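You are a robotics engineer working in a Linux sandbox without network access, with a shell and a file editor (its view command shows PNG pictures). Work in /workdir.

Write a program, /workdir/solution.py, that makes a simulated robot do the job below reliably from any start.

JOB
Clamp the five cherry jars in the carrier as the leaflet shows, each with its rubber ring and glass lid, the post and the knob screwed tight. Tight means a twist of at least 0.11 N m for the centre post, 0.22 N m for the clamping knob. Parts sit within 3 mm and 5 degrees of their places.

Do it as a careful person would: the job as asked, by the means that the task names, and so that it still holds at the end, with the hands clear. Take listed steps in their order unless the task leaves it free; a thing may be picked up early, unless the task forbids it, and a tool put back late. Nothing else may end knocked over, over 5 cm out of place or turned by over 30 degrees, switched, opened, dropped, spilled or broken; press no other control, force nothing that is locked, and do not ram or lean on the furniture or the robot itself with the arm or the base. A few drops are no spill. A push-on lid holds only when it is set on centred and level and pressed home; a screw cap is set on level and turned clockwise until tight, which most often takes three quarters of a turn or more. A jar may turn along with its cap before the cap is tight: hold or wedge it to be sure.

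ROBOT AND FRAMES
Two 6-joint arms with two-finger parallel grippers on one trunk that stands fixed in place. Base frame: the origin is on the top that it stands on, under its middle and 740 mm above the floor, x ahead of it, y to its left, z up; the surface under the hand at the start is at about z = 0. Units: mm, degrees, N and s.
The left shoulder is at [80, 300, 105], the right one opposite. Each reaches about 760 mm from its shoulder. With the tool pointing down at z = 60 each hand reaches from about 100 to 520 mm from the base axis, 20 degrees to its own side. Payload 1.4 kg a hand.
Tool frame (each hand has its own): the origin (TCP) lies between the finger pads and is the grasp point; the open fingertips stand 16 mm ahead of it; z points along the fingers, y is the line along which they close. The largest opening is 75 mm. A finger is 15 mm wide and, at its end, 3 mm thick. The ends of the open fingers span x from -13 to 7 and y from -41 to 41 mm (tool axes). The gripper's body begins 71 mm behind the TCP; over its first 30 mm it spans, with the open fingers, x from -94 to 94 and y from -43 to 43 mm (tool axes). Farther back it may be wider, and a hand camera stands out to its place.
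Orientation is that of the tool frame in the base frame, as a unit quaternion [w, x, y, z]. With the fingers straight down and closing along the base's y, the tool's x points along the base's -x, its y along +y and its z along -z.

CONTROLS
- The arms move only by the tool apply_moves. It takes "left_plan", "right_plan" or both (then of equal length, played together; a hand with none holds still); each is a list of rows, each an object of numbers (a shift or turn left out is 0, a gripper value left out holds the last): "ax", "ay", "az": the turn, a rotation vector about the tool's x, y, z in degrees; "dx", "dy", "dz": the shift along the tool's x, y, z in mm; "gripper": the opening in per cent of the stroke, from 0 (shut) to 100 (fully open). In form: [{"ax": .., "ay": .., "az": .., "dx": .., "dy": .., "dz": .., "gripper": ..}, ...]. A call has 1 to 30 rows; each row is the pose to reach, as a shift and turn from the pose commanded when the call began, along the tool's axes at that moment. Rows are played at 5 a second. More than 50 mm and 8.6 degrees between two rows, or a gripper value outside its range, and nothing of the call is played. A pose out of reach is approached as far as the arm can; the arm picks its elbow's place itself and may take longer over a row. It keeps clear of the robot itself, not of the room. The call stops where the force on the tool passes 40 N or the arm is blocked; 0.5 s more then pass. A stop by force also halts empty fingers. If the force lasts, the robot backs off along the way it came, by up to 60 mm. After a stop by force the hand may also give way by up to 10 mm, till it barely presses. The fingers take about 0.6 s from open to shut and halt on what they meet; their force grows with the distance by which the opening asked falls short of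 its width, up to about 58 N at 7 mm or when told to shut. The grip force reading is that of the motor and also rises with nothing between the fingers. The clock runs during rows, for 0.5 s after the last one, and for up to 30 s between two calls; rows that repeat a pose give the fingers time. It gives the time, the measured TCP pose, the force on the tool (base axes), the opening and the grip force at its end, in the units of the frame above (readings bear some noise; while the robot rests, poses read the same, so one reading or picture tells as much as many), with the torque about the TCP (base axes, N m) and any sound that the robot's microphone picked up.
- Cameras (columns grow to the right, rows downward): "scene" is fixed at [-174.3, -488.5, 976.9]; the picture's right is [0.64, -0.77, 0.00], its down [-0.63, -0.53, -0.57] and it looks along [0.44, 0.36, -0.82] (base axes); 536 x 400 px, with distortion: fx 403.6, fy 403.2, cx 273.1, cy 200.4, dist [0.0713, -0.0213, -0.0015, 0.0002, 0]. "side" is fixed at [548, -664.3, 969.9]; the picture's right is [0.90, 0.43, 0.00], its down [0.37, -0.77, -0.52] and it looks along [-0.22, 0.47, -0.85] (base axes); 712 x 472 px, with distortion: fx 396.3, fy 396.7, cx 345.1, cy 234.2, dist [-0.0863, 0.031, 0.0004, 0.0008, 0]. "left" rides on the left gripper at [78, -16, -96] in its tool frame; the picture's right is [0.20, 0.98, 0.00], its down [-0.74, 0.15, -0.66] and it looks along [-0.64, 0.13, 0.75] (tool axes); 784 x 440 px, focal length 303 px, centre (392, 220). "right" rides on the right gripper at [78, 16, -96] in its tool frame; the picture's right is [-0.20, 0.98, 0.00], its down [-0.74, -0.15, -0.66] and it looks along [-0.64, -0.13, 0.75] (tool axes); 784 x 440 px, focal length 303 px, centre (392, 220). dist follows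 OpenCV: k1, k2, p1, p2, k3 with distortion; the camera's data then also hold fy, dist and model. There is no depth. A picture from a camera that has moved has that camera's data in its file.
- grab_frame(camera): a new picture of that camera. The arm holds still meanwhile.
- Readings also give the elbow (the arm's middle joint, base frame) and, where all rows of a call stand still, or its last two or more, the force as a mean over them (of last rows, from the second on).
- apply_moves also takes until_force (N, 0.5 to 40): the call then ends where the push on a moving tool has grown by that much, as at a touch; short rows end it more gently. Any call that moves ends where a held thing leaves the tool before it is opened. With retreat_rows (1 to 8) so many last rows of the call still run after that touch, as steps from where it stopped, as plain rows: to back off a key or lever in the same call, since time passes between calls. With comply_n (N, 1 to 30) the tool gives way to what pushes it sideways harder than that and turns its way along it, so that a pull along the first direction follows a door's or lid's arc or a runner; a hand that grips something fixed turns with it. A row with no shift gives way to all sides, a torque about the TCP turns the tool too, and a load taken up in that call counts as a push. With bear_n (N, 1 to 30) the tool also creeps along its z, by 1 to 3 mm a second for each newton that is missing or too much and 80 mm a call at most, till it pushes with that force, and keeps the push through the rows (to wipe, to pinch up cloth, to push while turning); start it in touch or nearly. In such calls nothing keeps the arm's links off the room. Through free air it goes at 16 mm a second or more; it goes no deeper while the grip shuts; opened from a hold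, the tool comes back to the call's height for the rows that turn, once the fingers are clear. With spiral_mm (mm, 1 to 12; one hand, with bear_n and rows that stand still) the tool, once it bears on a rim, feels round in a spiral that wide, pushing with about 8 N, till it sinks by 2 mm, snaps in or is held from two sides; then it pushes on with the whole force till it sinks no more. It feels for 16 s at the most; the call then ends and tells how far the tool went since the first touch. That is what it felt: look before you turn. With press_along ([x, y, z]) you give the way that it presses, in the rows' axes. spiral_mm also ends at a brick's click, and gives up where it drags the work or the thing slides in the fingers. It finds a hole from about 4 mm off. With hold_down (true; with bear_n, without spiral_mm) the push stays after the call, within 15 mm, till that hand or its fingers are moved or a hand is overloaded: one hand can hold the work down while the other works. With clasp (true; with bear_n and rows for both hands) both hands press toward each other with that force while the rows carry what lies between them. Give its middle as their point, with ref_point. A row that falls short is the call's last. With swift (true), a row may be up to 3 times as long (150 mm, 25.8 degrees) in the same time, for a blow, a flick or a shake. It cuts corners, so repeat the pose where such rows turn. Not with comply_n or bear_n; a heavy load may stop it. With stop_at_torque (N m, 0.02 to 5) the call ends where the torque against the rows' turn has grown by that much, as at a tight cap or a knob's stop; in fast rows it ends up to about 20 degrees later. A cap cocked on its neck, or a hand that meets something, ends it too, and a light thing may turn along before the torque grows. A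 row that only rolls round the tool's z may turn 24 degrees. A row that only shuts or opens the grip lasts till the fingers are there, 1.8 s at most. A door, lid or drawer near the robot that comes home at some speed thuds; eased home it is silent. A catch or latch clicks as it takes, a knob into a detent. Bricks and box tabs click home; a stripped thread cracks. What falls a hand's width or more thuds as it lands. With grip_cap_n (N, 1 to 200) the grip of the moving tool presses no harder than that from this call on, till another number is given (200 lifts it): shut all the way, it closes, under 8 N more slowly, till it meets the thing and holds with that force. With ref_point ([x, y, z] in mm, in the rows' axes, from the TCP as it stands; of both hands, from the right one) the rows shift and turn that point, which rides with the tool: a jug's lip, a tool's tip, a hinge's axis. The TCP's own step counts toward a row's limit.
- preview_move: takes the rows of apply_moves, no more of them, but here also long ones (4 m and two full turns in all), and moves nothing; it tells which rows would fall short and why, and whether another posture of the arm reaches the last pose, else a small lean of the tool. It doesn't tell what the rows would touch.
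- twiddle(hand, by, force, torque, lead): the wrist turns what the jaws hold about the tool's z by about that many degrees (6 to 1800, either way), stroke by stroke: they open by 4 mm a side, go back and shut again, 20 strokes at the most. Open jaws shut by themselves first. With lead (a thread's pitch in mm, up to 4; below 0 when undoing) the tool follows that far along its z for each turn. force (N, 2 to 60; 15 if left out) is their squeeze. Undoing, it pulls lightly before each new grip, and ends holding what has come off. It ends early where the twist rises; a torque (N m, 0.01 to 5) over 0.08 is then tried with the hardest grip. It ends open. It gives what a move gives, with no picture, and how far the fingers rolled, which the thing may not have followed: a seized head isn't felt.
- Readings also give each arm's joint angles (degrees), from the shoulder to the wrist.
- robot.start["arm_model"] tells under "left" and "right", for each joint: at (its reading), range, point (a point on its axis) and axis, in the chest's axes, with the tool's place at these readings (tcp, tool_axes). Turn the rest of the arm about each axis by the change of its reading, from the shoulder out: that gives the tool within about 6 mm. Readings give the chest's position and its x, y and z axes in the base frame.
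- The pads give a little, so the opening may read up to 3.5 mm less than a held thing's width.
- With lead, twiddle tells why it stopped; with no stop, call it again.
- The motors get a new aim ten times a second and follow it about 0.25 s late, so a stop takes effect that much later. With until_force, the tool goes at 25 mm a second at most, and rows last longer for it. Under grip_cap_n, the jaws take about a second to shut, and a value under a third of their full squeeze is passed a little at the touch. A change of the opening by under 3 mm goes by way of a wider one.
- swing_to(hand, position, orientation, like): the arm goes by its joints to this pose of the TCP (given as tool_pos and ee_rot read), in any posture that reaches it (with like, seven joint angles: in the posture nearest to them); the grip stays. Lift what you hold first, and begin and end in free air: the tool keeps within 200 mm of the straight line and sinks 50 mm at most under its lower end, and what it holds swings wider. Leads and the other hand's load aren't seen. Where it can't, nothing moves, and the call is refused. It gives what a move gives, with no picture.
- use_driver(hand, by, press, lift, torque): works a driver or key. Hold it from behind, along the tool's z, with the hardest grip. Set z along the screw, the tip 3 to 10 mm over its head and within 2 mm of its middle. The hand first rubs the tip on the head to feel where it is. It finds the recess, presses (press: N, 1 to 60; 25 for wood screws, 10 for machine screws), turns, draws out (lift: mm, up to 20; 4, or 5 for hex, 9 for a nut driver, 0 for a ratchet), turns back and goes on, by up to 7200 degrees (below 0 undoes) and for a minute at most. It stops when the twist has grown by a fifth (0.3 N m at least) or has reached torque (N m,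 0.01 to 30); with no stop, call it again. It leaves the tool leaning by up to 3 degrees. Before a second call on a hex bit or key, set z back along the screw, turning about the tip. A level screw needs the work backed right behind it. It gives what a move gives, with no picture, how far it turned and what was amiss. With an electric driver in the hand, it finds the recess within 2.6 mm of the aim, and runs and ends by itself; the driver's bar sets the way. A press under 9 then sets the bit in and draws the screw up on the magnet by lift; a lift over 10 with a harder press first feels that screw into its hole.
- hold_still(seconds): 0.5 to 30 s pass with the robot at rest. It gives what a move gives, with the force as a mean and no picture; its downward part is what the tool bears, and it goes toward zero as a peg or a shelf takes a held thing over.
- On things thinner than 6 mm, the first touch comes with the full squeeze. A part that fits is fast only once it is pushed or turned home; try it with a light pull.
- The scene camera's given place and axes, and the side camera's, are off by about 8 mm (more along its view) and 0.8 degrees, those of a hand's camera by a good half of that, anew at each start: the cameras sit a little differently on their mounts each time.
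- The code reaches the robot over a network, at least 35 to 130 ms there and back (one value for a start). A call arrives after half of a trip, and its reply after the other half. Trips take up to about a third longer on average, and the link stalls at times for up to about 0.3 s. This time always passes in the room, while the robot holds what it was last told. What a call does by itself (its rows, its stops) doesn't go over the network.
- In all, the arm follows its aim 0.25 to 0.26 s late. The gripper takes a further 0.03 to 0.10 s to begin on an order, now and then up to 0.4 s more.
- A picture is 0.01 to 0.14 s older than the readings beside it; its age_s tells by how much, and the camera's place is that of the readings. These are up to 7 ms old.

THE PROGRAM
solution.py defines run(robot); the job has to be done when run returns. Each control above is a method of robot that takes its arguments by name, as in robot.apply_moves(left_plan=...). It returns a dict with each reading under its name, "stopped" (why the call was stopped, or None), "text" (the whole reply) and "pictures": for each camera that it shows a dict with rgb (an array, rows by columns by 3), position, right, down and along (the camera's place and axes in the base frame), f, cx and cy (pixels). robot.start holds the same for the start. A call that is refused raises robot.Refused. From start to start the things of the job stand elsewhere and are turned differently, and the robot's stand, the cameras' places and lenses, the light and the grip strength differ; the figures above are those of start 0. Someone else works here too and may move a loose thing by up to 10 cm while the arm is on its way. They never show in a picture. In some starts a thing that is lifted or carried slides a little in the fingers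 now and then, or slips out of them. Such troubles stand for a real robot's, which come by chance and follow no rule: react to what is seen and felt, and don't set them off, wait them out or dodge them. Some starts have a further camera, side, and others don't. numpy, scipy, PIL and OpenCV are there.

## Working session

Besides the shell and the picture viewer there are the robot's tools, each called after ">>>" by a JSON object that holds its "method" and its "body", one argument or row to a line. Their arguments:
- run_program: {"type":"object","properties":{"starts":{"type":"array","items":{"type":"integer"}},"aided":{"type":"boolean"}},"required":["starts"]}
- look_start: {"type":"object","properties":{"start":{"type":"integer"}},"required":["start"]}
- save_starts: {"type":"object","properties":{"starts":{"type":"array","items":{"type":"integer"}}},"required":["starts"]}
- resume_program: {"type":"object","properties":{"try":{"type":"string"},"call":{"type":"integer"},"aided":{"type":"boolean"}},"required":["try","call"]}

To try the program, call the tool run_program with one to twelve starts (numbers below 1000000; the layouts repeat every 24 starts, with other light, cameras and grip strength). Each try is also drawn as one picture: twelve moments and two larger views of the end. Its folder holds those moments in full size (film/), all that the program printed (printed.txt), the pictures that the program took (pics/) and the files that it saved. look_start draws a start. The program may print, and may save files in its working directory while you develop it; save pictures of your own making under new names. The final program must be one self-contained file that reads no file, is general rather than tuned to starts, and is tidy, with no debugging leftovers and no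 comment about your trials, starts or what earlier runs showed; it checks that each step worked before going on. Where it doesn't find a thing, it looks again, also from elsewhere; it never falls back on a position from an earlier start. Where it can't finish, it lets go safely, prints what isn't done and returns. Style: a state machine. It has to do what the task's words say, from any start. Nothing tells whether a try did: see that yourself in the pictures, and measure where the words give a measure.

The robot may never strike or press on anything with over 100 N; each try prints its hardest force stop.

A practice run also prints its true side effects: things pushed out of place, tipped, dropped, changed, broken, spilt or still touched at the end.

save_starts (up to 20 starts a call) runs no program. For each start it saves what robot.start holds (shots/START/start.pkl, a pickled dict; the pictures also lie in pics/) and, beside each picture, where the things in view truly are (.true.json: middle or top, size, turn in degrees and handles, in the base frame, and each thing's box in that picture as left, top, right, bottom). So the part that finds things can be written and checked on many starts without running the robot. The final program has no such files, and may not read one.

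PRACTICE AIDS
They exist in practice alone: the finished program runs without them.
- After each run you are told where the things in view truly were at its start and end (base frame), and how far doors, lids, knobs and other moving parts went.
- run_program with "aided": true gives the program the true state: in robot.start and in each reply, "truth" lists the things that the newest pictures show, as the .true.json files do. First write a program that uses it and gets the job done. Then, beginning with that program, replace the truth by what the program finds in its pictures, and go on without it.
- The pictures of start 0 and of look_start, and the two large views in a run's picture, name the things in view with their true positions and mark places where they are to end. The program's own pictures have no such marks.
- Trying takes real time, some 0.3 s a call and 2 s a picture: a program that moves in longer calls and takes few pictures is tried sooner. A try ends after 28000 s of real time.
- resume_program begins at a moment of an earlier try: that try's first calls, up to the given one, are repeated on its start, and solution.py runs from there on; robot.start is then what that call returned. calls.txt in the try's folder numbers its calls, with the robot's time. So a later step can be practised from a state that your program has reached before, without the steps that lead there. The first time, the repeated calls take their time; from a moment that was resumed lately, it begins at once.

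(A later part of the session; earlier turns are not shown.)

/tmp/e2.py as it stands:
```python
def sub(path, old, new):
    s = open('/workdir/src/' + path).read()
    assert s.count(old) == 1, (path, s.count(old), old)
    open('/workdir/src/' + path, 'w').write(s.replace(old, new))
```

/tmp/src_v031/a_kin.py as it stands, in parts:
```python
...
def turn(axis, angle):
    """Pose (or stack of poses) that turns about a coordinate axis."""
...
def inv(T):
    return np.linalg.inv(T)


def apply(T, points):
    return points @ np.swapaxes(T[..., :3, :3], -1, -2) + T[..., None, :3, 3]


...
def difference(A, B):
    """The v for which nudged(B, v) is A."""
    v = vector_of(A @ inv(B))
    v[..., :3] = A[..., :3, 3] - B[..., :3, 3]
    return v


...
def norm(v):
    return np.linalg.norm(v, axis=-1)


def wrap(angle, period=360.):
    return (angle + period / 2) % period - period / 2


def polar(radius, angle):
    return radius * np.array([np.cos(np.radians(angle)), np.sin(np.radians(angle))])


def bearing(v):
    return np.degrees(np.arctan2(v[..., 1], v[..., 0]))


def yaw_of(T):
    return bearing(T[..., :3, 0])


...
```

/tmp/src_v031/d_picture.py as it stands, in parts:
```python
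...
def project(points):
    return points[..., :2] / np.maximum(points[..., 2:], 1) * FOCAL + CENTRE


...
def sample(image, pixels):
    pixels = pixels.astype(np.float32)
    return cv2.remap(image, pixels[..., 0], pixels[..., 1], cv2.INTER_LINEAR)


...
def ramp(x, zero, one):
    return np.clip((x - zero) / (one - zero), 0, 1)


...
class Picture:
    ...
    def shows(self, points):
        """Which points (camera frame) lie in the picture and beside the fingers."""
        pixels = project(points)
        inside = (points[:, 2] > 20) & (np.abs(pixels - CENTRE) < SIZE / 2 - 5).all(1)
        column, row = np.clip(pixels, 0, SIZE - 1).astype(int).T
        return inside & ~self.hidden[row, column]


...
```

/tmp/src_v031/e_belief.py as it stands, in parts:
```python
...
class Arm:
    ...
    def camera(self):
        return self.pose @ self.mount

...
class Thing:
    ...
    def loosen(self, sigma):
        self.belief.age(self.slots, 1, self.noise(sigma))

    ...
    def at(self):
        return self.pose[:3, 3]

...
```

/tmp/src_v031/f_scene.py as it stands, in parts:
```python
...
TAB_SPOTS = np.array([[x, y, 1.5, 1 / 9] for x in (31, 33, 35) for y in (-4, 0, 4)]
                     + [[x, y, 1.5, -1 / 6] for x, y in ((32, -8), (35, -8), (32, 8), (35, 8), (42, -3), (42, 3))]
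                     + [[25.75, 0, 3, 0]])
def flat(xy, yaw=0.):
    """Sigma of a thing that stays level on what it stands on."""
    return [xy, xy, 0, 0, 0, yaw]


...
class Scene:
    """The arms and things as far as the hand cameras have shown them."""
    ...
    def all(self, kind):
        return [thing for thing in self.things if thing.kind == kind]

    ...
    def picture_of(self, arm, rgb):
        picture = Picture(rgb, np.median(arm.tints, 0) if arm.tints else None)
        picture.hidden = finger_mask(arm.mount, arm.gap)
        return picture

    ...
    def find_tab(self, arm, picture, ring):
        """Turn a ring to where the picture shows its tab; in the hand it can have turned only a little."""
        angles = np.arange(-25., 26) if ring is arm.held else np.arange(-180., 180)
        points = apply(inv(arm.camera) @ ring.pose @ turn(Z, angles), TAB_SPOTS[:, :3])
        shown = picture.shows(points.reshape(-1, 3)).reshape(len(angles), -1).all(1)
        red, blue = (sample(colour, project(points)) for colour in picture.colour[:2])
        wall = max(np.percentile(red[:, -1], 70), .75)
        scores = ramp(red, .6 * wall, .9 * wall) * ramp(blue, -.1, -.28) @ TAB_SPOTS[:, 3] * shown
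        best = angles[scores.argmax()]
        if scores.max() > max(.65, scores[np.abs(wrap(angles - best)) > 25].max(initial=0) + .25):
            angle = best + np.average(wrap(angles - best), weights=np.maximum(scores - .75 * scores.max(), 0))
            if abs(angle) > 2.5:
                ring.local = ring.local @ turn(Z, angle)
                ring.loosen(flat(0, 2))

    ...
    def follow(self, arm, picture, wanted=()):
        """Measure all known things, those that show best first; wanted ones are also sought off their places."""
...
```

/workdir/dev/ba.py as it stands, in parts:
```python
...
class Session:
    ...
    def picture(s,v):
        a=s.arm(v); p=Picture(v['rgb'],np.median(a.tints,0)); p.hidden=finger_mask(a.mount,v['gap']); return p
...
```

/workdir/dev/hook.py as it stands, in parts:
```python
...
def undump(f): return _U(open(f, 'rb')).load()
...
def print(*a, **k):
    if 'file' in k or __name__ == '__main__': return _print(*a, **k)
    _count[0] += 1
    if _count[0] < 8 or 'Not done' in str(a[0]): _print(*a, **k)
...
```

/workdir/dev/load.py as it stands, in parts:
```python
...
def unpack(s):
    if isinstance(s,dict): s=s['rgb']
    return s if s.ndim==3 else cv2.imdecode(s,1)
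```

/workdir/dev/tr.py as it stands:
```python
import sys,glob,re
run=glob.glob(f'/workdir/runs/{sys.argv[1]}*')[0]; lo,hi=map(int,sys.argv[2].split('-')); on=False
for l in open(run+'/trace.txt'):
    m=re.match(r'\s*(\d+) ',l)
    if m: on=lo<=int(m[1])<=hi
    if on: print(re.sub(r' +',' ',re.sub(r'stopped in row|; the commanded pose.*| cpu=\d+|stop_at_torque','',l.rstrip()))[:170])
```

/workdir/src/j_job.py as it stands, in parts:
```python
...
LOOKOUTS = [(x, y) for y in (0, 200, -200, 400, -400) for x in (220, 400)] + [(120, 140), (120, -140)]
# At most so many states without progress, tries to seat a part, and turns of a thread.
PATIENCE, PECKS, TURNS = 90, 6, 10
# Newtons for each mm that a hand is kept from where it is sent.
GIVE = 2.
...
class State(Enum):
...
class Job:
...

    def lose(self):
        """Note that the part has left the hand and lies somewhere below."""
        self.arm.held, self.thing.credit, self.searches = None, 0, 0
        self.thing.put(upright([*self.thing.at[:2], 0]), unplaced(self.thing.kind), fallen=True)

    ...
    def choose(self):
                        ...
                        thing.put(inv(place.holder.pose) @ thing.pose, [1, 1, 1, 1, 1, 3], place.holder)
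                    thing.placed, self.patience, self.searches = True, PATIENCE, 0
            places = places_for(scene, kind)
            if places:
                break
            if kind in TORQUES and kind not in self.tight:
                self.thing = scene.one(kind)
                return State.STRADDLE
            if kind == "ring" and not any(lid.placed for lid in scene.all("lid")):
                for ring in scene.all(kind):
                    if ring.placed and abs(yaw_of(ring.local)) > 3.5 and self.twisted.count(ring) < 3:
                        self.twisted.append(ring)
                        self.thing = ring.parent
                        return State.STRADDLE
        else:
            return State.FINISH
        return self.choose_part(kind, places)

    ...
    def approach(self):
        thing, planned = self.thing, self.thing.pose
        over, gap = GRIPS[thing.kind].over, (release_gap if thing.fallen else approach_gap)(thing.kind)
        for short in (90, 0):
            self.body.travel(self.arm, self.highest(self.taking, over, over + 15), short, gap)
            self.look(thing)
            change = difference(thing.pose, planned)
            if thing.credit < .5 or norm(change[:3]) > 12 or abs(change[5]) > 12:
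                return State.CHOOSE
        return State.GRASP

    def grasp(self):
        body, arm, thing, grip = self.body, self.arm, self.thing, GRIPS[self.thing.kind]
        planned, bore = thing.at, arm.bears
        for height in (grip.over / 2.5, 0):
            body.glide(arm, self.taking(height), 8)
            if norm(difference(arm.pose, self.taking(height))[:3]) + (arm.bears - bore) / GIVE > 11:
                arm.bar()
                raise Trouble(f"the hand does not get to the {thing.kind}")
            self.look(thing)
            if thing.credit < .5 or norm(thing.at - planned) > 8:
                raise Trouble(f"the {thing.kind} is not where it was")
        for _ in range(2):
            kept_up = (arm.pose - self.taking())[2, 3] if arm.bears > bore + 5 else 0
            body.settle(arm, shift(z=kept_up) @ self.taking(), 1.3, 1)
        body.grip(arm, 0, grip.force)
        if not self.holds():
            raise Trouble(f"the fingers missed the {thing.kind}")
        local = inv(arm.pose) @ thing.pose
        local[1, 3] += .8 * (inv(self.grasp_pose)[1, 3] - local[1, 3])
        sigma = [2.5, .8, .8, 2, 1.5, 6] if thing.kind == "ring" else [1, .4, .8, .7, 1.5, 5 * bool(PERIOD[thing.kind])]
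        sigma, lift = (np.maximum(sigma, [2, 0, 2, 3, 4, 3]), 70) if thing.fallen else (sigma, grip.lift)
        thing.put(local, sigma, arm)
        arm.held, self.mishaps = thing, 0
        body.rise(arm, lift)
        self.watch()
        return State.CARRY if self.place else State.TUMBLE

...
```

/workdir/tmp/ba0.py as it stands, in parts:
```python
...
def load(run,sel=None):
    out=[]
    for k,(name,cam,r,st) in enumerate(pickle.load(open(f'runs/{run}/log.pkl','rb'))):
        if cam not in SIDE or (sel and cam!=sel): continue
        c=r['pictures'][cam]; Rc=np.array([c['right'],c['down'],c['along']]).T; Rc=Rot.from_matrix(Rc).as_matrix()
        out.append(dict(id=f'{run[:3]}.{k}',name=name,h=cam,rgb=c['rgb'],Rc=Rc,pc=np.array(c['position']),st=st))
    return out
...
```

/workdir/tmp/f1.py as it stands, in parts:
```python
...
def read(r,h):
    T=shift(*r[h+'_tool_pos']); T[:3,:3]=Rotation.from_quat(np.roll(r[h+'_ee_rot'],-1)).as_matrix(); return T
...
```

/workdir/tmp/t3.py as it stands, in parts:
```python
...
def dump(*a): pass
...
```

View /workdir/runs/032_start217/film.png

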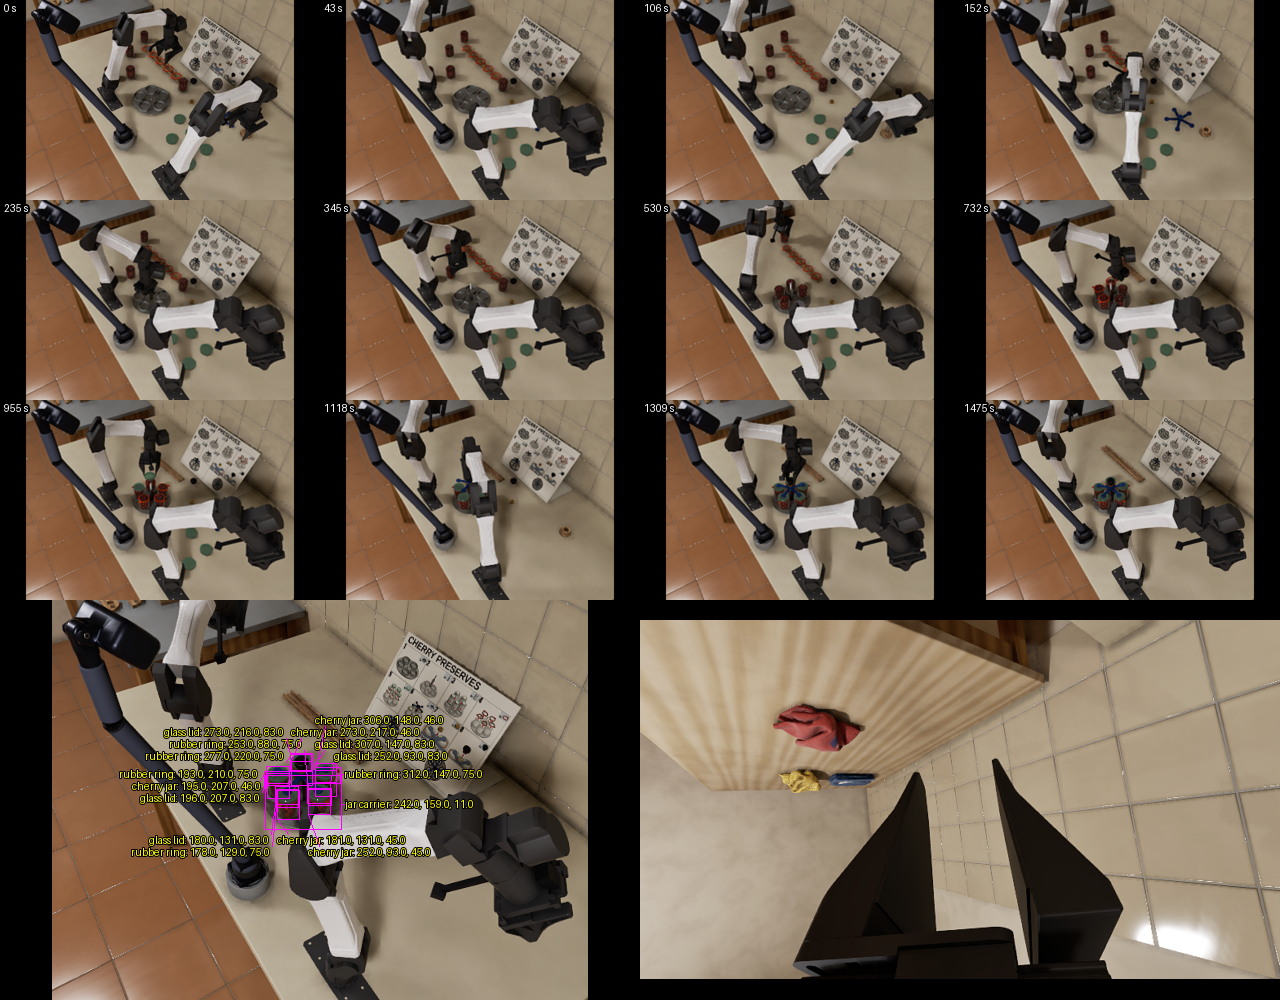

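```bash
cd /workdir && python dev/tr.py 032_start217 362-475 | cut -c1-170
```

```text
 362 2r rel[-2.1 0.2 7.5] tilt 8.5 yaw -0 F[0 -1 1] Tz 0.00 gap 15.4/0
 363 5r rel[0.0 -0.0 0.0] tilt 0.0 yaw -0 F[0 -0 -1] Tz 0.01 gap 15.4/0
363 CHECK ring t=685
 364 LOOK seen rel[-0.2 0.2 -0.1] tilt 0.1 yaw -1 cllRJwkJJrJJP
OFFSET True [0.3 -0.1 0.1 0.6] [178 129 76]y-155t0
364 CHOOSE t=685
364 APPROACH ring left at [448 475 16] pitch 0 -> [274 216 74] t=685
 365 30r hand[-30.8 -82.2 60.4 4.8 2.6 -40.2] F[-3 -1 -1] Tz 0.00 gap 19.3/0
 366 LOOK seen STRAYED-ring hand[-37.8 -77.3 60.5 4.6 3.0 -50.4] r
 367 9r hand[-2.2 -2.3 38.1 -0.1 0.0 0.0] F[1 1 1] Tz 0.01 gap 19.3/0
 368 LOOK seen hand[-2.5 -3.0 38.1 -0.0 0.4 -0.3] rr
368 GRASP ring t=698
 369 6r hand[0.9 1.7 12.5 -0.0 0.0 0.0] F[1 0 2] Tz -0.01 gap 19.3/0
 370 LOOK seen hand[0.6 1.8 12.8 0.2 -0.0 0.1] rr
 371 4r hand[1.0 1.8 1.0 0.1 -0.1 0.1] F[1 0 6] Tz 0.01 gap 19.3/0
 372 LOOK seen hand[0.6 2.3 1.5 0.2 -0.1 0.1] rr
 373 3r hand[1.3 0.4 1.3 0.3 -0.5 -0.1] F[1 2 7] Tz -0.01 gap 19.3/0
 374 3r hand[1.4 0.4 1.4 0.1 -0.4 0.3] F[1 1 5] Tz -0.01 gap 19.3/0
 375 2r hand[2.2 0.2 1.6 -0.2 -0.4 0.3] F[-2 -1 3] Tz 0.01 gap 4.8/13
 376 5r rel[310.0 -30.9 -43.2] tilt 0.8 yaw -150 F[0 -1 -2] Tz 0.03 gap 4.8/13
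 377 LOOK seen rel[312.1 -30.3 -43.4] tilt 0.5 yaw -147 rr inhand[1.6 0.4 1.7 0.1 -0.4 -3.2]
377 CARRY ring t=709
 378 30r rel[58.8 -46.3 38.6] tilt 5.1 yaw 84 F[1 1 -0] Tz 0.03 gap 4.8/14
 379 LOOK seen rel[59.4 -44.7 40.0] tilt 4.9 yaw 84 wkrJr inhand[1.6 0.5 1.6 0.1 -0.4 -3.2]
 380 19r rel[-1.4 1.7 37.9] tilt 7.6 yaw -0 F[2 -1 1] Tz -0.01 gap 4.8/13
 381 LOOK seen rel[-1.3 1.6 37.7] tilt 7.5 yaw -0 cllRJkrJJRJJP inhand[1.6 0.4 1.7 0.1 -0.5 -3.2]
 382 5r rel[0.1 -0.1 21.4] tilt 7.8 yaw -0 F[-2 2 0] Tz -0.02 gap 4.8/13
 383 LOOK seen rel[0.2 0.2 21.6] tilt 7.9 yaw -0 clRJkrJJRJJP inhand[1.6 0.4 1.7 0.0 -0.5 -3.2]
383 HOOK ring t=725
 384 5r rel[-1.1 0.5 11.1] tilt 7.9 yaw 0 F[1 1 0] Tz -0.03 gap 4.8/12
 385 LOOK seen rel[-0.8 0.5 10.9] tilt 7.9 yaw 0 clRJkrJRJJP inhand[1.6 0.4 1.7 0.0 -0.5 -3.2]
 386 4r rel[-0.3 0.8 5.7] tilt 8.3 yaw 0 F[1 -1 5] Tz -0.03 gap 4.8/13
 387 4r rel[-0.0 -0.8 6.5] tilt 8.4 yaw 1 F[-1 2 -0] Tz 0.01 gap 4.8/13
387 RELEASE ring t=732
 388 2r rel[1.2 -1.4 7.0] tilt 8.4 yaw 0 F[-1 1 -1] Tz 0.01 gap 15.9/0
 389 5r rel[0.0 0.0 0.0] tilt 0.0 yaw 0 F[-0 -1 -1] Tz 0.01 gap 15.9/0
389 CHECK ring t=734
 390 LOOK seen rel[-0.6 -0.5 0.2] tilt 0.1 yaw -1 clRJkrJJRJJP
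OFFSET True [0.8 0.2 0.1 1.0] [277 213 76]y-29t0
390 CHOOSE t=734
390 APPROACH ring left at [451 395 16] pitch 8 -> [307 148 75] t=734
 391 8r hand[-26.9 -73.7 68.9 3.7 0.3 -13.5] F[-2 -0 0] Tz 0.02 gap 19.8/0
 392 LOOK seen STRAYED-ring hand[-0.0 -60.8 68.8 3.0 3.0 -95.3] wkr
392 CHOOSE t=739
392 APPROACH ring left at [456 391 16] pitch 0 -> [252 93 75] t=739
 393 LOOK seen hand[-2.8 -29.3 69.6 -1.8 -6.1 5.3] wkr
 394 4r hand[-0.3 -3.0 38.7 -0.6 0.1 0.5] F[-3 -1 -2] Tz 0.03 gap 19.8/0
 395 LOOK seen hand[-0.1 -4.4 38.8 -0.6 0.1 0.6] wkr
395 GRASP ring t=743
 396 6r hand[-0.6 -0.1 9.8 0.1 0.2 0.0] F[-4 -1 0] Tz 0.03 gap 19.8/0
 397 LOOK seen hand[-0.6 -1.0 10.5 -0.0 0.3 -0.1] wr
 398 4r hand[-0.2 0.4 1.4 -0.1 0.2 -0.1] F[-2 -0 2] Tz 0.04 gap 19.8/0
 399 LOOK seen hand[-0.1 0.3 1.4 -0.0 0.3 -0.1] wr
 400 3r hand[-0.3 0.5 1.2 0.2 -0.3 -0.1] F[3 -1 8] Tz -0.02 gap 19.8/0
 401 2r hand[-0.2 1.9 1.2 0.6 -0.4 -0.1] F[3 0 7] Tz 0.01 gap 4.8/13
 402 5r rel[-270.3 243.7 -42.0] tilt 0.1 yaw -94 F[3 -0 -0] Tz 0.01 gap 5.1/13
 403 LOOK seen rel[-271.8 242.4 -42.2] tilt 1.2 yaw -93 wkr inhand[-0.3 -0.5 1.3 0.1 -0.4 -1.5]
403 CARRY ring t=752
 404 21r rel[-65.8 65.5 47.0] tilt 7.8 yaw -9 F[2 -0 1] Tz -0.04 gap 5.1/14
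 405 LOOK seen rel[-66.4 66.0 47.3] tilt 7.8 yaw -9 cRwkrRJJP inhand[-0.1 -0.6 1.1 0.2 -0.4 -1.3]
 406 7r rel[-0.1 -0.6 41.0] tilt 7.5 yaw -1 F[1 -2 -0] Tz 0.01 gap 5.1/14
 407 LOOK seen rel[-0.1 -0.3 40.5] tilt 7.5 yaw -1 clRJwkrRJRJJP inhand[-0.2 -0.6 1.2 0.1 -0.4 -1.3]
 408 6r rel[2.2 -0.1 22.4] tilt 8.2 yaw -0 F[1 0 0] Tz -0.05 gap 5.1/14
 409 LOOK seen rel[2.1 -0.1 22.9] tilt 8.2 yaw -0 clRJwkrRJRJP inhand[-0.1 -0.6 1.2 0.1 -0.4 -1.3]
409 HOOK ring t=764
 410 6r rel[-0.3 -0.5 9.7] tilt 8.0 yaw 0 F[1 -0 -0] Tz 0.03 gap 5.1/14
 411 LOOK seen rel[-0.0 -1.1 9.2] tilt 8.0 yaw -0 clRJwkrJRJP inhand[-0.1 -0.6 1.2 0.1 -0.4 -1.3]
 412 3r rel[-1.2 -1.1 6.1] tilt 8.0 yaw -0 F[2 -2 2] Tz 0.00 gap 5.1/13
 413 4r rel[1.3 0.0 7.6] tilt 8.4 yaw -0 F[-2 1 -1] Tz 0.06 gap 5.1/14
413 RELEASE ring t=771
 414 2r rel[1.2 1.1 7.7] tilt 8.4 yaw -0 F[-2 1 -0] Tz -0.01 gap 16.1/0
 415 5r rel[-0.0 0.0 0.0] tilt 0.0 yaw -0 F[0 2 -1] Tz -0.02 gap 16.1/0
415 CHECK ring t=774
 416 LOOK seen rel[0.2 0.6 -0.1] tilt 0.1 yaw -0 clRJwkrRJJRJP
OFFSET True [0.6 -0.1 0.1 0.5] [253 88 76]y-82t0
416 CHOOSE t=774
416 APPROACH ring left at [446 554 16] pitch 8 -> [307 148 74] t=774
 417 15r hand[33.8 -92.0 60.7 -1.2 -1.5 -1.1] F[-3 -2 -0] Tz 0.04 gap 19.1/0
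 418 LOOK seen hand[33.1 -90.6 61.0 -1.0 -1.3 -1.2] r
 419 5r hand[0.9 0.3 41.5 -0.1 -0.2 0.1] F[-4 -2 -2] Tz 0.01 gap 19.1/0
 420 LOOK seen hand[0.8 1.9 42.1 -0.1 -0.2 -1.6] r
420 GRASP ring t=781
 421 7r hand[-4.3 -2.3 7.0 -0.4 0.2 -0.5] F[4 3 -0] Tz -0.03 gap 19.1/0
 422 LOOK seen hand[-4.2 -1.8 6.3 -0.4 0.4 -0.6] r
 423 3r hand[0.8 0.8 2.1 0.1 -0.1 -0.0] F[-2 -2 -1] Tz -0.02 gap 19.1/0
 424 LOOK seen hand[0.4 1.1 2.5 0.1 -0.1 -0.1] r
 425 3r hand[0.8 0.7 1.1 0.0 -0.0 0.1] F[-3 -2 2] Tz -0.02 gap 19.1/0
 426 3r hand[0.7 0.4 0.8 0.0 -0.0 0.0] F[3 4 6] Tz -0.02 gap 19.1/0
 427 2r hand[1.4 -0.1 0.7 -0.1 -0.6 0.2] F[-2 -1 3] Tz 0.03 gap 3.9/13
 428 5r rel[63.5 423.2 -43.5] tilt 0.4 yaw -166 F[-0 -0 -1] Tz 0.02 gap 4.1/14
 429 LOOK seen rel[63.5 424.2 -41.1] tilt 6.2 yaw -161 r inhand[2.9 1.7 0.5 4.1 -3.4 -4.8]
429 CARRY ring t=792
 430 30r rel[44.6 146.1 47.3] tilt 6.2 yaw 53 F[3 -0 1] Tz 0.07 gap 4.1/14
 431 6r rel[31.8 77.7 44.4] tilt 5.8 yaw 30 F[2 -1 1] Tz 0.01 gap 4.1/13
 432 LOOK seen rel[32.1 78.5 44.6] tilt 5.8 yaw 30 csRwkRJJrJP inhand[2.8 1.6 0.7 4.0 -3.5 -4.8]
 433 8r rel[-0.1 0.9 41.2] tilt 8.0 yaw 0 F[2 -1 2] Tz 0.04 gap 4.1/14
 434 LOOK seen rel[0.4 1.8 41.4] tilt 8.0 yaw 0 cllsRJwRRJJRrJlP inhand[2.8 1.6 0.7 4.0 -3.5 -4.8]
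 435 6r rel[0.2 -1.9 23.0] tilt 8.2 yaw -0 F[-1 -0 0] Tz 0.02 gap 3.9/14
 436 LOOK seen rel[0.1 -1.6 23.1] tilt 8.2 yaw -0 cllsRJwRJJRrJllP inhand[2.8 1.6 0.7 4.0 -3.5 -4.8]
436 HOOK ring t=807
 437 6r rel[-0.1 0.1 11.8] tilt 8.1 yaw 0 F[-1 -0 1] Tz 0.02 gap 3.9/13
 438 LOOK seen rel[-0.7 -1.2 11.7] tilt 8.1 yaw 0 cllsRJwRJJRrJllP inhand[2.8 1.6 0.8 4.0 -3.5 -4.8]
 439 4r rel[-0.9 1.3 7.1] tilt 7.9 yaw 0 F[0 -1 1] Tz 0.00 gap 3.9/14
 440 4r rel[0.0 -0.9 6.1] tilt 8.1 yaw 0 F[-1 1 -1] Tz -0.02 gap 3.9/13
440 RELEASE ring t=814
 441 2r rel[4.3 -2.7 7.2] tilt 8.7 yaw 0 F[0 -0 1] Tz -0.02 gap 15.0/0
 442 5r rel[0.0 0.0 0.0] tilt 0.0 yaw 0 F[1 0 -1] Tz 0.03 gap 15.0/0
442 CHECK ring t=817
 443 LOOK seen rel[0.3 -0.1 -0.5] tilt 0.1 yaw -1 cllsRJwRRJJRrJlP
OFFSET True [0.3 -0.5 0.1 1.4] [312 147 76]y-12t0
443 CHOOSE t=817
443 STRADDLE jar t=817
 444 26r hand[-1.3 0.5 60.4] yaw -53 z 8.8 carrier[242.9 158.9 61.4] F[-1 -1 -0] Tz 0.05 gap 75.0/0
 445 LOOK seen hand[-1.8 0.8 60.3] yaw -54 z 8.8 carrier[242.9 158.9 61.4] llRJkRRJRRJP
 446 9r hand[3.8 0.2 6.5] yaw -54 z 8.8 carrier[242.9 158.9 61.4] F[1 1 2] Tz -0.01 gap 75.0/0
 447 LOOK seen hand[4.1 0.3 6.8] yaw -54 z 8.8 carrier[242.9 158.9 61.4] RRJRRJP
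447 TWIST jar left pitch 31 331..281 t=827
 448 3r hand[5.5 -1.6 1.1] yaw -54 z 8.8 carrier[242.9 158.9 61.4] F[2 1 2] Tz 0.06 gap 74.8/0
 449 3r hand[4.7 -1.2 1.1] yaw -54 z 8.8 carrier[242.9 158.9 61.4] F[2 0 0] Tz 0.16 gap 74.8/0
 450 3r hand[4.4 -0.2 1.5] yaw -53 z 8.8 carrier[242.9 158.9 61.4] F[7 2 2] Tz 0.24 gap 74.5/0
 451 2r hand[-4.4 3.2 -1.3] yaw -55 z 8.8 carrier[242.9 158.9 61.4] F[0 2 0] Tz 0.01 gap 55.2/17
 452 12r hand[-4.6 0.6 -1.3] yaw -29 z 8.8 carrier[242.9 158.9 61.4] F[1 2 2] Tz -0.03 gap 55.2/17
 453 2r hand[-6.1 -1.6 -1.4] yaw -29 z 8.8 carrier[242.9 158.9 61.4] F[-1 -1 1] Tz -0.02 gap 66.2/0
 454 8r hand[-7.5 -0.8 45.3] yaw -29 z 8.8 carrier[242.9 158.9 61.4] F[-1 -0 -2] Tz 0.01 gap 66.2/0
 455 LOOK seen hand[-7.6 -0.3 45.3] yaw -29 z 8.9 carrier[242.9 158.9 61.4] lRkRRJRRJP
OFFSET twist -63 -2 [278 215 76]y-3t0
455 CHOOSE t=840
455 STRADDLE jar t=840
 456 19r hand[-0.1 -1.4 59.3] yaw 28 z 8.9 carrier[242.9 158.9 61.4] F[1 0 0] Tz -0.03 gap 75.0/0
 457 LOOK UNSEEN hand[0.4 -2.3 59.6] yaw 28 z 8.9 carrier[242.9 158.9 61.4] cRwkRJJRP
 458 9r hand[-1.3 -0.1 4.1] yaw 29 z 8.9 carrier[242.9 158.9 61.4] F[0 -0 0] Tz 0.05 gap 75.0/0
 459 LOOK UNSEEN hand[-1.5 -0.3 3.9] yaw 29 z 8.9 carrier[242.9 158.9 61.4] cRkRJJRP
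459 TWIST jar left pitch 0 43..14 t=849
 460 3r hand[-0.9 1.0 -0.2] yaw 29 z 8.9 carrier[242.9 158.9 61.4] F[1 -1 0] Tz 0.01 gap 75.0/0
 461 2r hand[0.0 0.8 0.1] yaw 29 z 8.9 carrier[242.9 158.9 61.4] F[-0 -1 0] Tz 0.01 gap 55.7/16
 462 8r hand[0.4 1.8 -0.0] yaw 42 z 8.9 carrier[242.9 158.9 61.4] F[2 0 4] Tz -0.06 gap 55.7/16
 463 2r hand[-0.4 2.2 -0.6] yaw 43 z 8.9 carrier[242.9 158.9 61.4] F[0 0 1] Tz -0.02 gap 65.5/0
 464 8r hand[0.9 0.9 47.3] yaw 43 z 8.9 carrier[242.9 158.9 61.4] F[-1 -0 -1] Tz -0.01 gap 65.5/0
 465 LOOK UNSEEN hand[1.7 0.8 47.1] yaw 43 z 8.9 carrier[242.9 158.9 61.4] cRkJJRP
OFFSET twist -50 11 [278 219 76]y10t0
465 CHOOSE t=859
465 STRADDLE jar t=859
 466 6r hand[-0.1 0.9 58.6] yaw 33 z 8.9 carrier[242.9 158.9 61.4] F[-1 1 -0] Tz -0.02 gap 74.5/0
 467 LOOK UNSEEN hand[0.2 1.3 58.8] yaw 33 z 8.9 carrier[242.9 158.9 61.4] cRwkRJJRP
 468 9r hand[-0.9 -1.8 5.5] yaw 32 z 8.9 carrier[242.9 158.9 61.4] F[0 1 0] Tz -0.02 gap 74.5/0
 469 LOOK UNSEEN hand[-1.0 -1.4 5.4] yaw 32 z 8.9 carrier[242.9 158.9 61.4] cRkRJJRP
469 TWIST jar left pitch 0 50..14 t=865
 470 3r hand[-1.0 0.7 -0.2] yaw 32 z 8.9 carrier[242.9 158.9 61.4] F[2 -1 1] Tz 0.02 gap 74.5/0
 471 2r hand[-0.3 0.8 0.1] yaw 32 z 8.9 carrier[242.9 158.9 61.4] F[-0 0 0] Tz -0.03 gap 55.7/17
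 472 9r hand[-0.3 0.6 0.2] yaw 50 z 8.9 carrier[242.9 158.9 61.4] F[2 -0 -0] Tz -0.04 gap 55.7/17
 473 2r hand[-0.4 0.6 0.1] yaw 50 z 8.9 carrier[242.9 158.9 61.4] F[0 0 -0] Tz 0.00 gap 65.5/0
 474 8r hand[-0.7 -1.4 45.7] yaw 50 z 8.9 carrier[242.9 158.9 61.4] F[-1 0 -1] Tz -0.01 gap 65.5/0
 475 LOOK seen hand[0.4 -0.9 45.5] yaw 50 z 8.9 carrier[243.0 158.9 61.4] cRkRJJRJP
OFFSET twist -34 27 [277 220 76]y28t0
475 CHOOSE t=875
475 APPROACH lid left at [196 -110 -0] pitch 0 -> [197 207 76] t=875
```

```bash
cd /workdir && cat dev/show.py; python dev/show.py 032_start217 366-390 0.5
```

```text
exec(open('dev/load.py').read())
def replay(f,scale=1,box=(0,0,784,440),do=True,raw=False):
    sc,h,s,tag=undump(f)[:4]; s=unpack(s); arm=sc.arms[h]; pic=sc.picture_of(arm,s)
    if do: sc.follow(arm,pic)
    x0,y0,x1,y1=box; im=cv2.resize(s,None,fx=scale,fy=scale,interpolation=cv2.INTER_CUBIC)
    view=inv(arm.pose@arm.mount)
    for t in sc.things*(not raw):
        T=view@t.pose
        if T[2,3]<-50 or norm(T[:3,3])>500: continue
        o=Outline(pic,t.kind,T,[(u.kind,view@u.pose) for u in sc.things if u is not t and norm(u.at-t.at)<150])
        if len(o.points): draw(im,o,scale,(0,255,255) if t.seen else (255,0,255))
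    return lab(im[int(y0*scale):int(y1*scale),int(x0*scale):int(x1*scale)],f'{f[-8:-4]} {tag}')
if __name__=='__main__':
    run=glob.glob(f'runs/{sys.argv[1]}*')[0]; fs=sorted(glob.glob(run+'/look*.pkl'))
    a=sys.argv[2]; raw='r' in a; a=a.strip('r')
    if '-' in a: lo,hi=map(int,a.split('-')); fs=[f for f in fs if lo<=int(f[-8:-4])<=hi]
    elif a!='all': fs=[f for f in fs if int(f[-8:-4]) in map(int,a.split(','))]
    scale=float(sys.argv[3]) if len(sys.argv)>3 else 1; box=eval(sys.argv[4]) if len(sys.argv)>4 else (150,0,650,400)
    sheet([replay(f,scale,box,raw=raw) for f in fs],max(int(1620/((box[2]-box[0])*scale)),1),'tmp/a.png'); print([f[-8:-4] for f in fs])
['0366', '0368', '0370', '0372', '0377', '0379', '0381', '0383', '0385', '0390']
```

```bash
cd /workdir && python dev/show.py 032_start217 366,368,370,372,377,383,390,392,395 0.68 "(0,0,784,440)"
```

```text
['0366', '0368', '0370', '0372', '0377', '0383', '0390', '0392', '0395']
```

View /workdir/tmp/a.png

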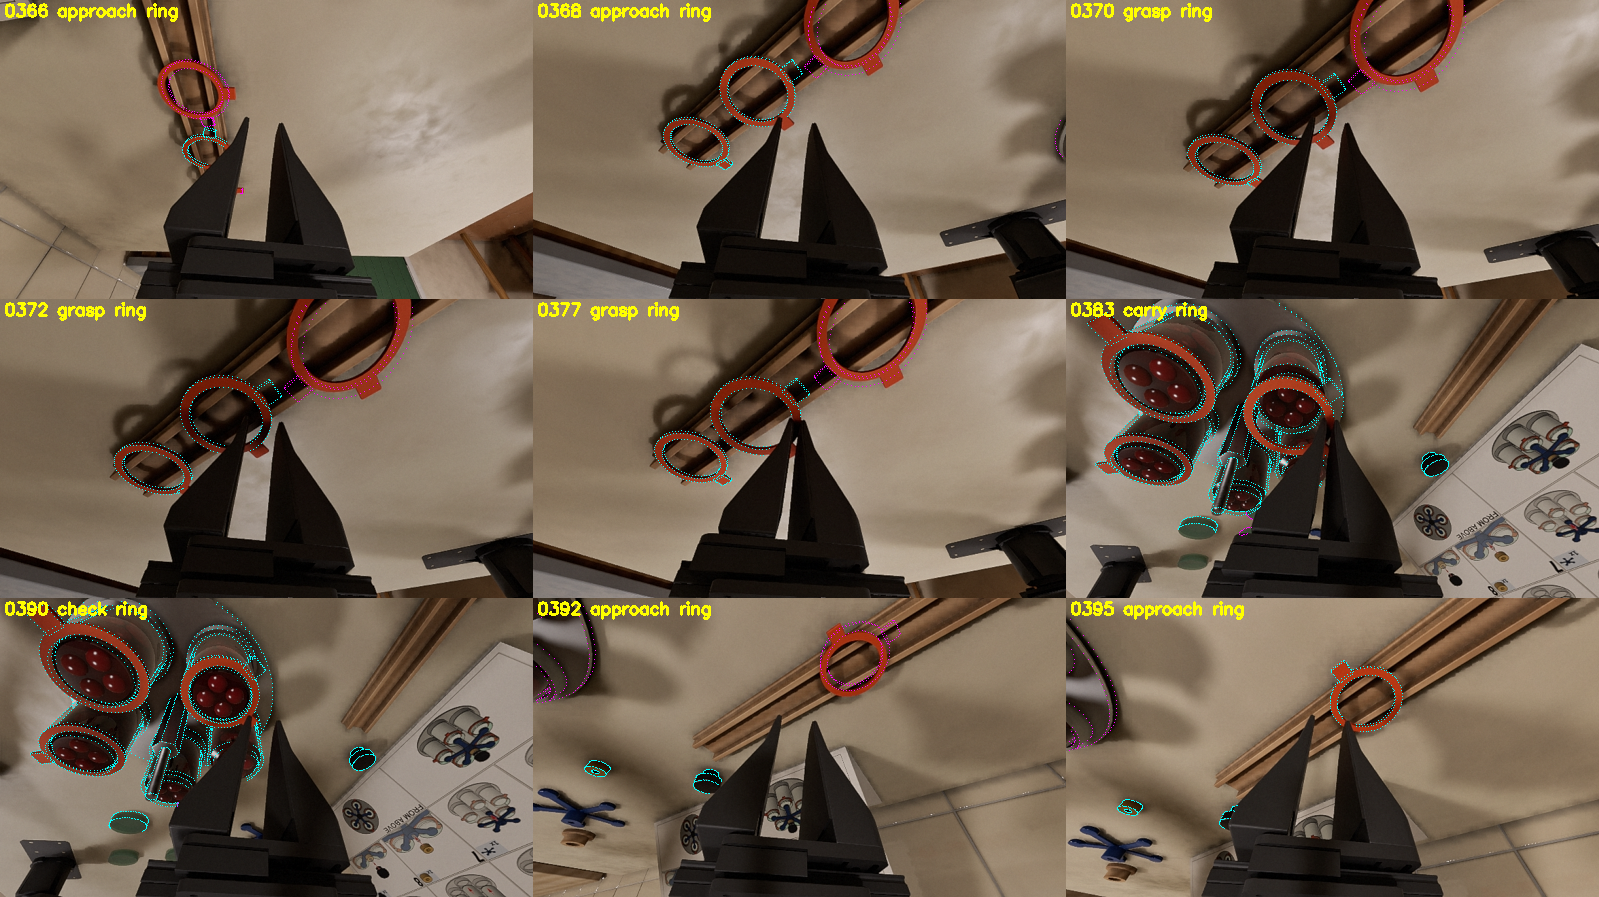

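```bash
cd /workdir && cat > tmp/v3.py <<'E'
exec(open('dev/load.py').read())
rows=[]; cur=[None]
def find_tab(self, arm, picture, ring):
    angles=np.arange(-180.,180)
    points = apply(inv(arm.camera) @ ring.pose @ turn(Z, angles), TAB_SPOTS[:, :3])
    shown = picture.shows(points.reshape(-1, 3)).reshape(len(angles), -1).all(1)
    red, blue = (sample(colour, project(points)) for colour in picture.colour[:2])
    wall = max(np.percentile(red[:, -1], 70), .75)
    scores = ramp(red, .6 * wall, .9 * wall) * ramp(blue, -.1, -.28) @ TAB_SPOTS[:, 3] * shown
    best = angles[scores.argmax()]
    clear=scores.max() > max(.65, scores[np.abs(wrap(angles - best)) > 25].max(initial=0) + .25)
    near=np.abs(angles)<=12
    if ring.parent is None: rows.append((cur[0],round(norm(ring.at-arm.camera[:3,3])),bool(clear),bool(shown[near].all()),round(scores[near].max(),2),round(scores.max(),2),best,int((~shown).sum()),round(ring.at[2])))
    real(self,arm,picture,ring)
real=Scene.find_tab; Scene.find_tab=find_tab
runs=sorted(glob.glob('runs/03[12]_*'))[int(sys.argv[1])::2]
for run in runs:
    for f in sorted(glob.glob(run+'/look*.pkl')):
        sc,h,s,tag=undump(f)[:4]
        if tag not in('approach ring','grasp ring'): continue
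        arm=sc.arms[h]
        if arm.held: continue
        cur[0]=f[5:17]+f[-8:-4]
        sc.things=[t for t in sc.things if t.kind=='ring' and t.parent is None]
        try: sc.follow(arm,sc.picture_of(arm,unpack(s)))
        except Exception as e: print(f,e)
pickle.dump(rows,open(f'tmp/v3_{sys.argv[1]}.pkl','wb'))
E
(timeout 560 python tmp/v3.py 0 & timeout 560 python tmp/v3.py 1; wait); python - <<'E'
import pickle,numpy as np
rows=sum((pickle.load(open(f'/workdir/tmp/v3_{i}.pkl','rb')) for i in (0,1)),[])
print(len(rows))
for lo,hi in ((0,150),(150,200),(200,250),(250,320),(320,600)):
    r=[x for x in rows if lo<=x[1]<hi]
    print(lo,hi,len(r),'clear',sum(x[2] for x in r),'notshown',sum(not x[3] and not x[2] for x in r),'unclear+shown',np.sort([x[4] for x in r if x[3] and not x[2]]).round(2)[:40])
print([x for x in rows if x[3] and not x[2] and x[4]<.45 and x[1]<260])
print('big corrections',[x for x in rows if x[2] and abs(x[6])>25])
E
```

```text
1091
0 150 289 clear 206 notshown 74 unclear+shown [0.   0.   0.46 0.48 0.49 0.49 0.59 0.64 0.64]
150 200 337 clear 247 notshown 89 unclear+shown [0.06]
200 250 214 clear 160 notshown 50 unclear+shown [0.67 0.82 0.9  0.93]
250 320 181 clear 135 notshown 40 unclear+shown [0.07 0.07 0.68 0.7  0.76 0.77]
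320 600 70 clear 55 notshown 9 unclear+shown [0.56 0.57 0.61 0.66 0.77 0.78]
[('031_start2080393', 256, False, True, np.float64(0.07), np.float64(0.07), np.float64(3.0), 128, 16), ('032_start2170366', 251, False, True, np.float64(0.07), np.float64(0.08), np.float64(148.0), 179, 16), ('032_start2170368', 170, False, True, np.float64(0.06), np.float64(0.13), np.float64(-165.0), 60, 16), ('032_start2170370', 147, False, True, np.float64(0.0), np.float64(0.4), np.float64(-87.0), 120, 16), ('032_start2170372', 137, False, True, np.float64(0.0), np.float64(0.46), np.float64(-89.0), 140, 16)]
big corrections [('031_start1980307', 223, True, False, np.float64(0.0), np.float64(0.68), np.float64(-77.0), 330, 16), ('031_start1980307', 283, True, False, np.float64(0.0), np.float64(0.66), np.float64(78.0), 289, 16), ('031_start2000357', 288, True, False, np.float64(0.0), np.float64(0.79), np.float64(-80.0), 297, 16), ('031_start2000357', 358, True, False, np.float64(0.0), np.float64(0.75), np.float64(78.0), 321, 16), ('031_start2000380', 269, True, True, np.float64(0.0), np.float64(1.0), np.float64(77.0), 0, 16), ('031_start2000380', 302, True, True, np.float64(0.0), np.float64(1.0), np.float64(-77.0), 0, 16), ('031_start2040289', 212, True, True, np.float64(0.0), np.float64(1.0), np.float64(-40.0), 48, 16), ('031_start2060336', 293, True, True, np.float64(0.0), np.float64(1.0), np.float64(31.0), 0, 16), ('031_start2060362', 322, True, True, np.float64(0.12), np.float64(1.0), np.float64(-80.0), 0, 16), ('031_start2080395', 172, True, True, np.float64(0.0), np.float64(1.0), np.float64(-33.0), 56, 17), ('032_start2100361', 250, True, True, np.float64(0.02), np.float64(1.0), np.float64(-37.0), 12, 16), ('032_start2160343', 333, True, True, np.float64(0.18), np.float64(0.9), np.float64(91.0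), 0, 16), ('032_start2200278', 236, True, True, np.float64(0.06), np.float64(1.0), np.float64(-34.0), 96, 16), ('032_start2200278', 271, True, True, np.float64(0.18), np.float64(1.0), np.float64(-40.0), 0, 16), ('032_start2130333', 239, True, True, np.float64(0.0), np.float64(1.0), np.float64(27.0), 70, 16), ('032_start2170318', 284, True, False, np.float64(0.0), np.float64(0.87), np.float64(-80.0), 299, 16), ('032_start2170318', 353, True, False, np.float64(0.0), np.float64(0.72), np.float64(79.0), 322, 16), ('032_start2190302', 280, True, True, np.float64(0.03), np.float64(1.0), np.float64(-87.0), 0, 16), ('032_start2190331', 174, True, True, np.float64(0.0), np.float64(1.0), np.float64(-45.0), 59, 16), ('032_start2190371', 511, True, False, np.float64(0.0), np.float64(0.66), np.float64(81.0), 211, 16), ('032_start2190377', 249, True, True, np.float64(0.02), np.float64(0.99), np.float64(-78.0), 0, 16), ('032_start2190404', 361, True, True, np.float64(0.39), np.float64(1.0), np.float64(-79.0), 0, 16)]
```

```bash
cd /workdir && python - <<'E'
exec(open('/tmp/e2.py').read())
sub('f_scene.py','''        """Turn a ring to where the picture shows its tab; in the hand it can have turned only a little."""
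''','''        """Turn a ring to where the picture shows its tab; in the hand it can have turned only a little.

        A loose ring's tab that is plainly not where it was thought is taken to be behind the fingers.
        """
''')
sub('f_scene.py','''        best = angles[scores.argmax()]
        if scores.max() > max(.65, scores[np.abs(wrap(angles - best)) > 25].max(initial=0) + .25):
            angle = best + np.average(wrap(angles - best), weights=np.maximum(scores - .75 * scores.max(), 0))
            if abs(angle) > 2.5:
                ring.local = ring.local @ turn(Z, angle)
                ring.loosen(flat(0, 2))
''','''        best, near, angle = angles[scores.argmax()], np.abs(angles) <= 12, 0
        if scores.max() > max(.65, scores[np.abs(wrap(angles - best)) > 25].max(initial=0) + .25):
            angle = best + np.average(wrap(angles - best), weights=np.maximum(scores - .75 * scores.max(), 0))
        elif ring.parent is None and not ring.fallen and shown[near].all() and scores[near].max() < .25:
            angle = bearing(polar(1, angles) @ ~shown)
        if abs(angle) > 2.5:
            ring.local = ring.local @ turn(Z, angle)
            ring.loosen(flat(0, 2))
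''')
sub('j_job.py','''# At most so many states without progress, tries to seat a part, and turns of a thread.
PATIENCE, PECKS, TURNS = 90, 6, 10
''','''# At most so many states without progress, tries to seat a part, turns of a thread, and twists of the jars.
PATIENCE, PECKS, TURNS, TWISTS = 90, 6, 10, 14
''')
sub('j_job.py','''            if kind == "ring" and not any(lid.placed for lid in scene.all("lid")):
                for ring in scene.all(kind):
                    if ring.placed and abs(yaw_of(ring.local)) > 3.5 and self.twisted.count(ring) < 3:
                        self.twisted.append(ring)
                        self.thing = ring.parent
                        return State.STRADDLE
''','''            if kind == "ring" and len(self.twisted) < TWISTS and not any(lid.placed for lid in scene.all("lid")):
                rings = [ring for ring in scene.all(kind) if ring.placed and abs(yaw_of(ring.local)) > 3.5]
                if rings:
                    self.twisted.append(min(rings, key=self.twisted.count))
                    self.thing = self.twisted[-1].parent
                    return State.STRADDLE
''')
sub('j_job.py','''    def lose(self):
''','''    def eludes(self, planned, distance, angle):
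        """Whether the part is gone, or shifted or turned by more than this from the pose that was planned for."""
        change = difference(self.thing.pose, planned)
        return self.thing.credit < .5 or norm(change[:3]) > distance or abs(change[5]) > angle

    def lose(self):
''')
sub('j_job.py','''            change = difference(thing.pose, planned)
            if thing.credit < .5 or norm(change[:3]) > 12 or abs(change[5]) > 12:
                return State.CHOOSE
''','''            if self.eludes(planned, 12, 12):
                return State.CHOOSE
''')
sub('j_job.py','''        planned, bore = thing.at, arm.bears
''','''        planned, bore = thing.pose, arm.bears
''')
sub('j_job.py','''            if thing.credit < .5 or norm(thing.at - planned) > 8:
''','''            if self.eludes(planned, 8, 25):
''')
E
python dev/build.py dev/hook.py; for r in 219 223 216 211 210; do echo == $r; grep -n -E "TROUBLE|LOCATE|TUMBLE|FALLEN" runs/032_start$r/trace.txt | cut -c1-150; done
```

```text
2536 lines
== 219
400:TROUBLE the hand does not get to the ring
414:TROUBLE the hand does not get to the ring
621:TROUBLE stopped in row 11 (right hand): the held thing left the tool; the commanded pose is now the measured one
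634:LOCATE lid 3 True [363 -459 0] tilt 0 flat
814:TROUBLE stopped in row 5 (right hand): the held thing left the tool; the commanded pose is now the measured one
827:LOCATE washer 3 True [438 -70 0] tilt 0 flat
== 223
209:TROUBLE stopped in row 13 (left hand): the held thing left the tool; the commanded pose is now the measured one
223:LOCATE jar 3 True [229 175 0] tilt 0 flat
311:TROUBLE the jar is not where it was
324:TROUBLE the jar is not where it was
337:TROUBLE the jar is not where it was
694:TROUBLE stopped in row 8 (right hand): the held thing left the tool; the commanded pose is now the measured one
707:LOCATE lid 3 True [406 -319 0] tilt 0 flat
== 216
199:TROUBLE there is no clear way
204:TROUBLE there is no clear way
== 211
60:TROUBLE the post does not go on
312:TROUBLE there is no clear way
317:TROUBLE there is no clear way
== 210
121:TROUBLE stopped in row 10 (right hand): the held thing left the tool; the commanded pose is now the measured one
134:LOCATE jar 3 True [144 10 0] tilt 0 flat
412:TROUBLE the fingers missed the ring
```

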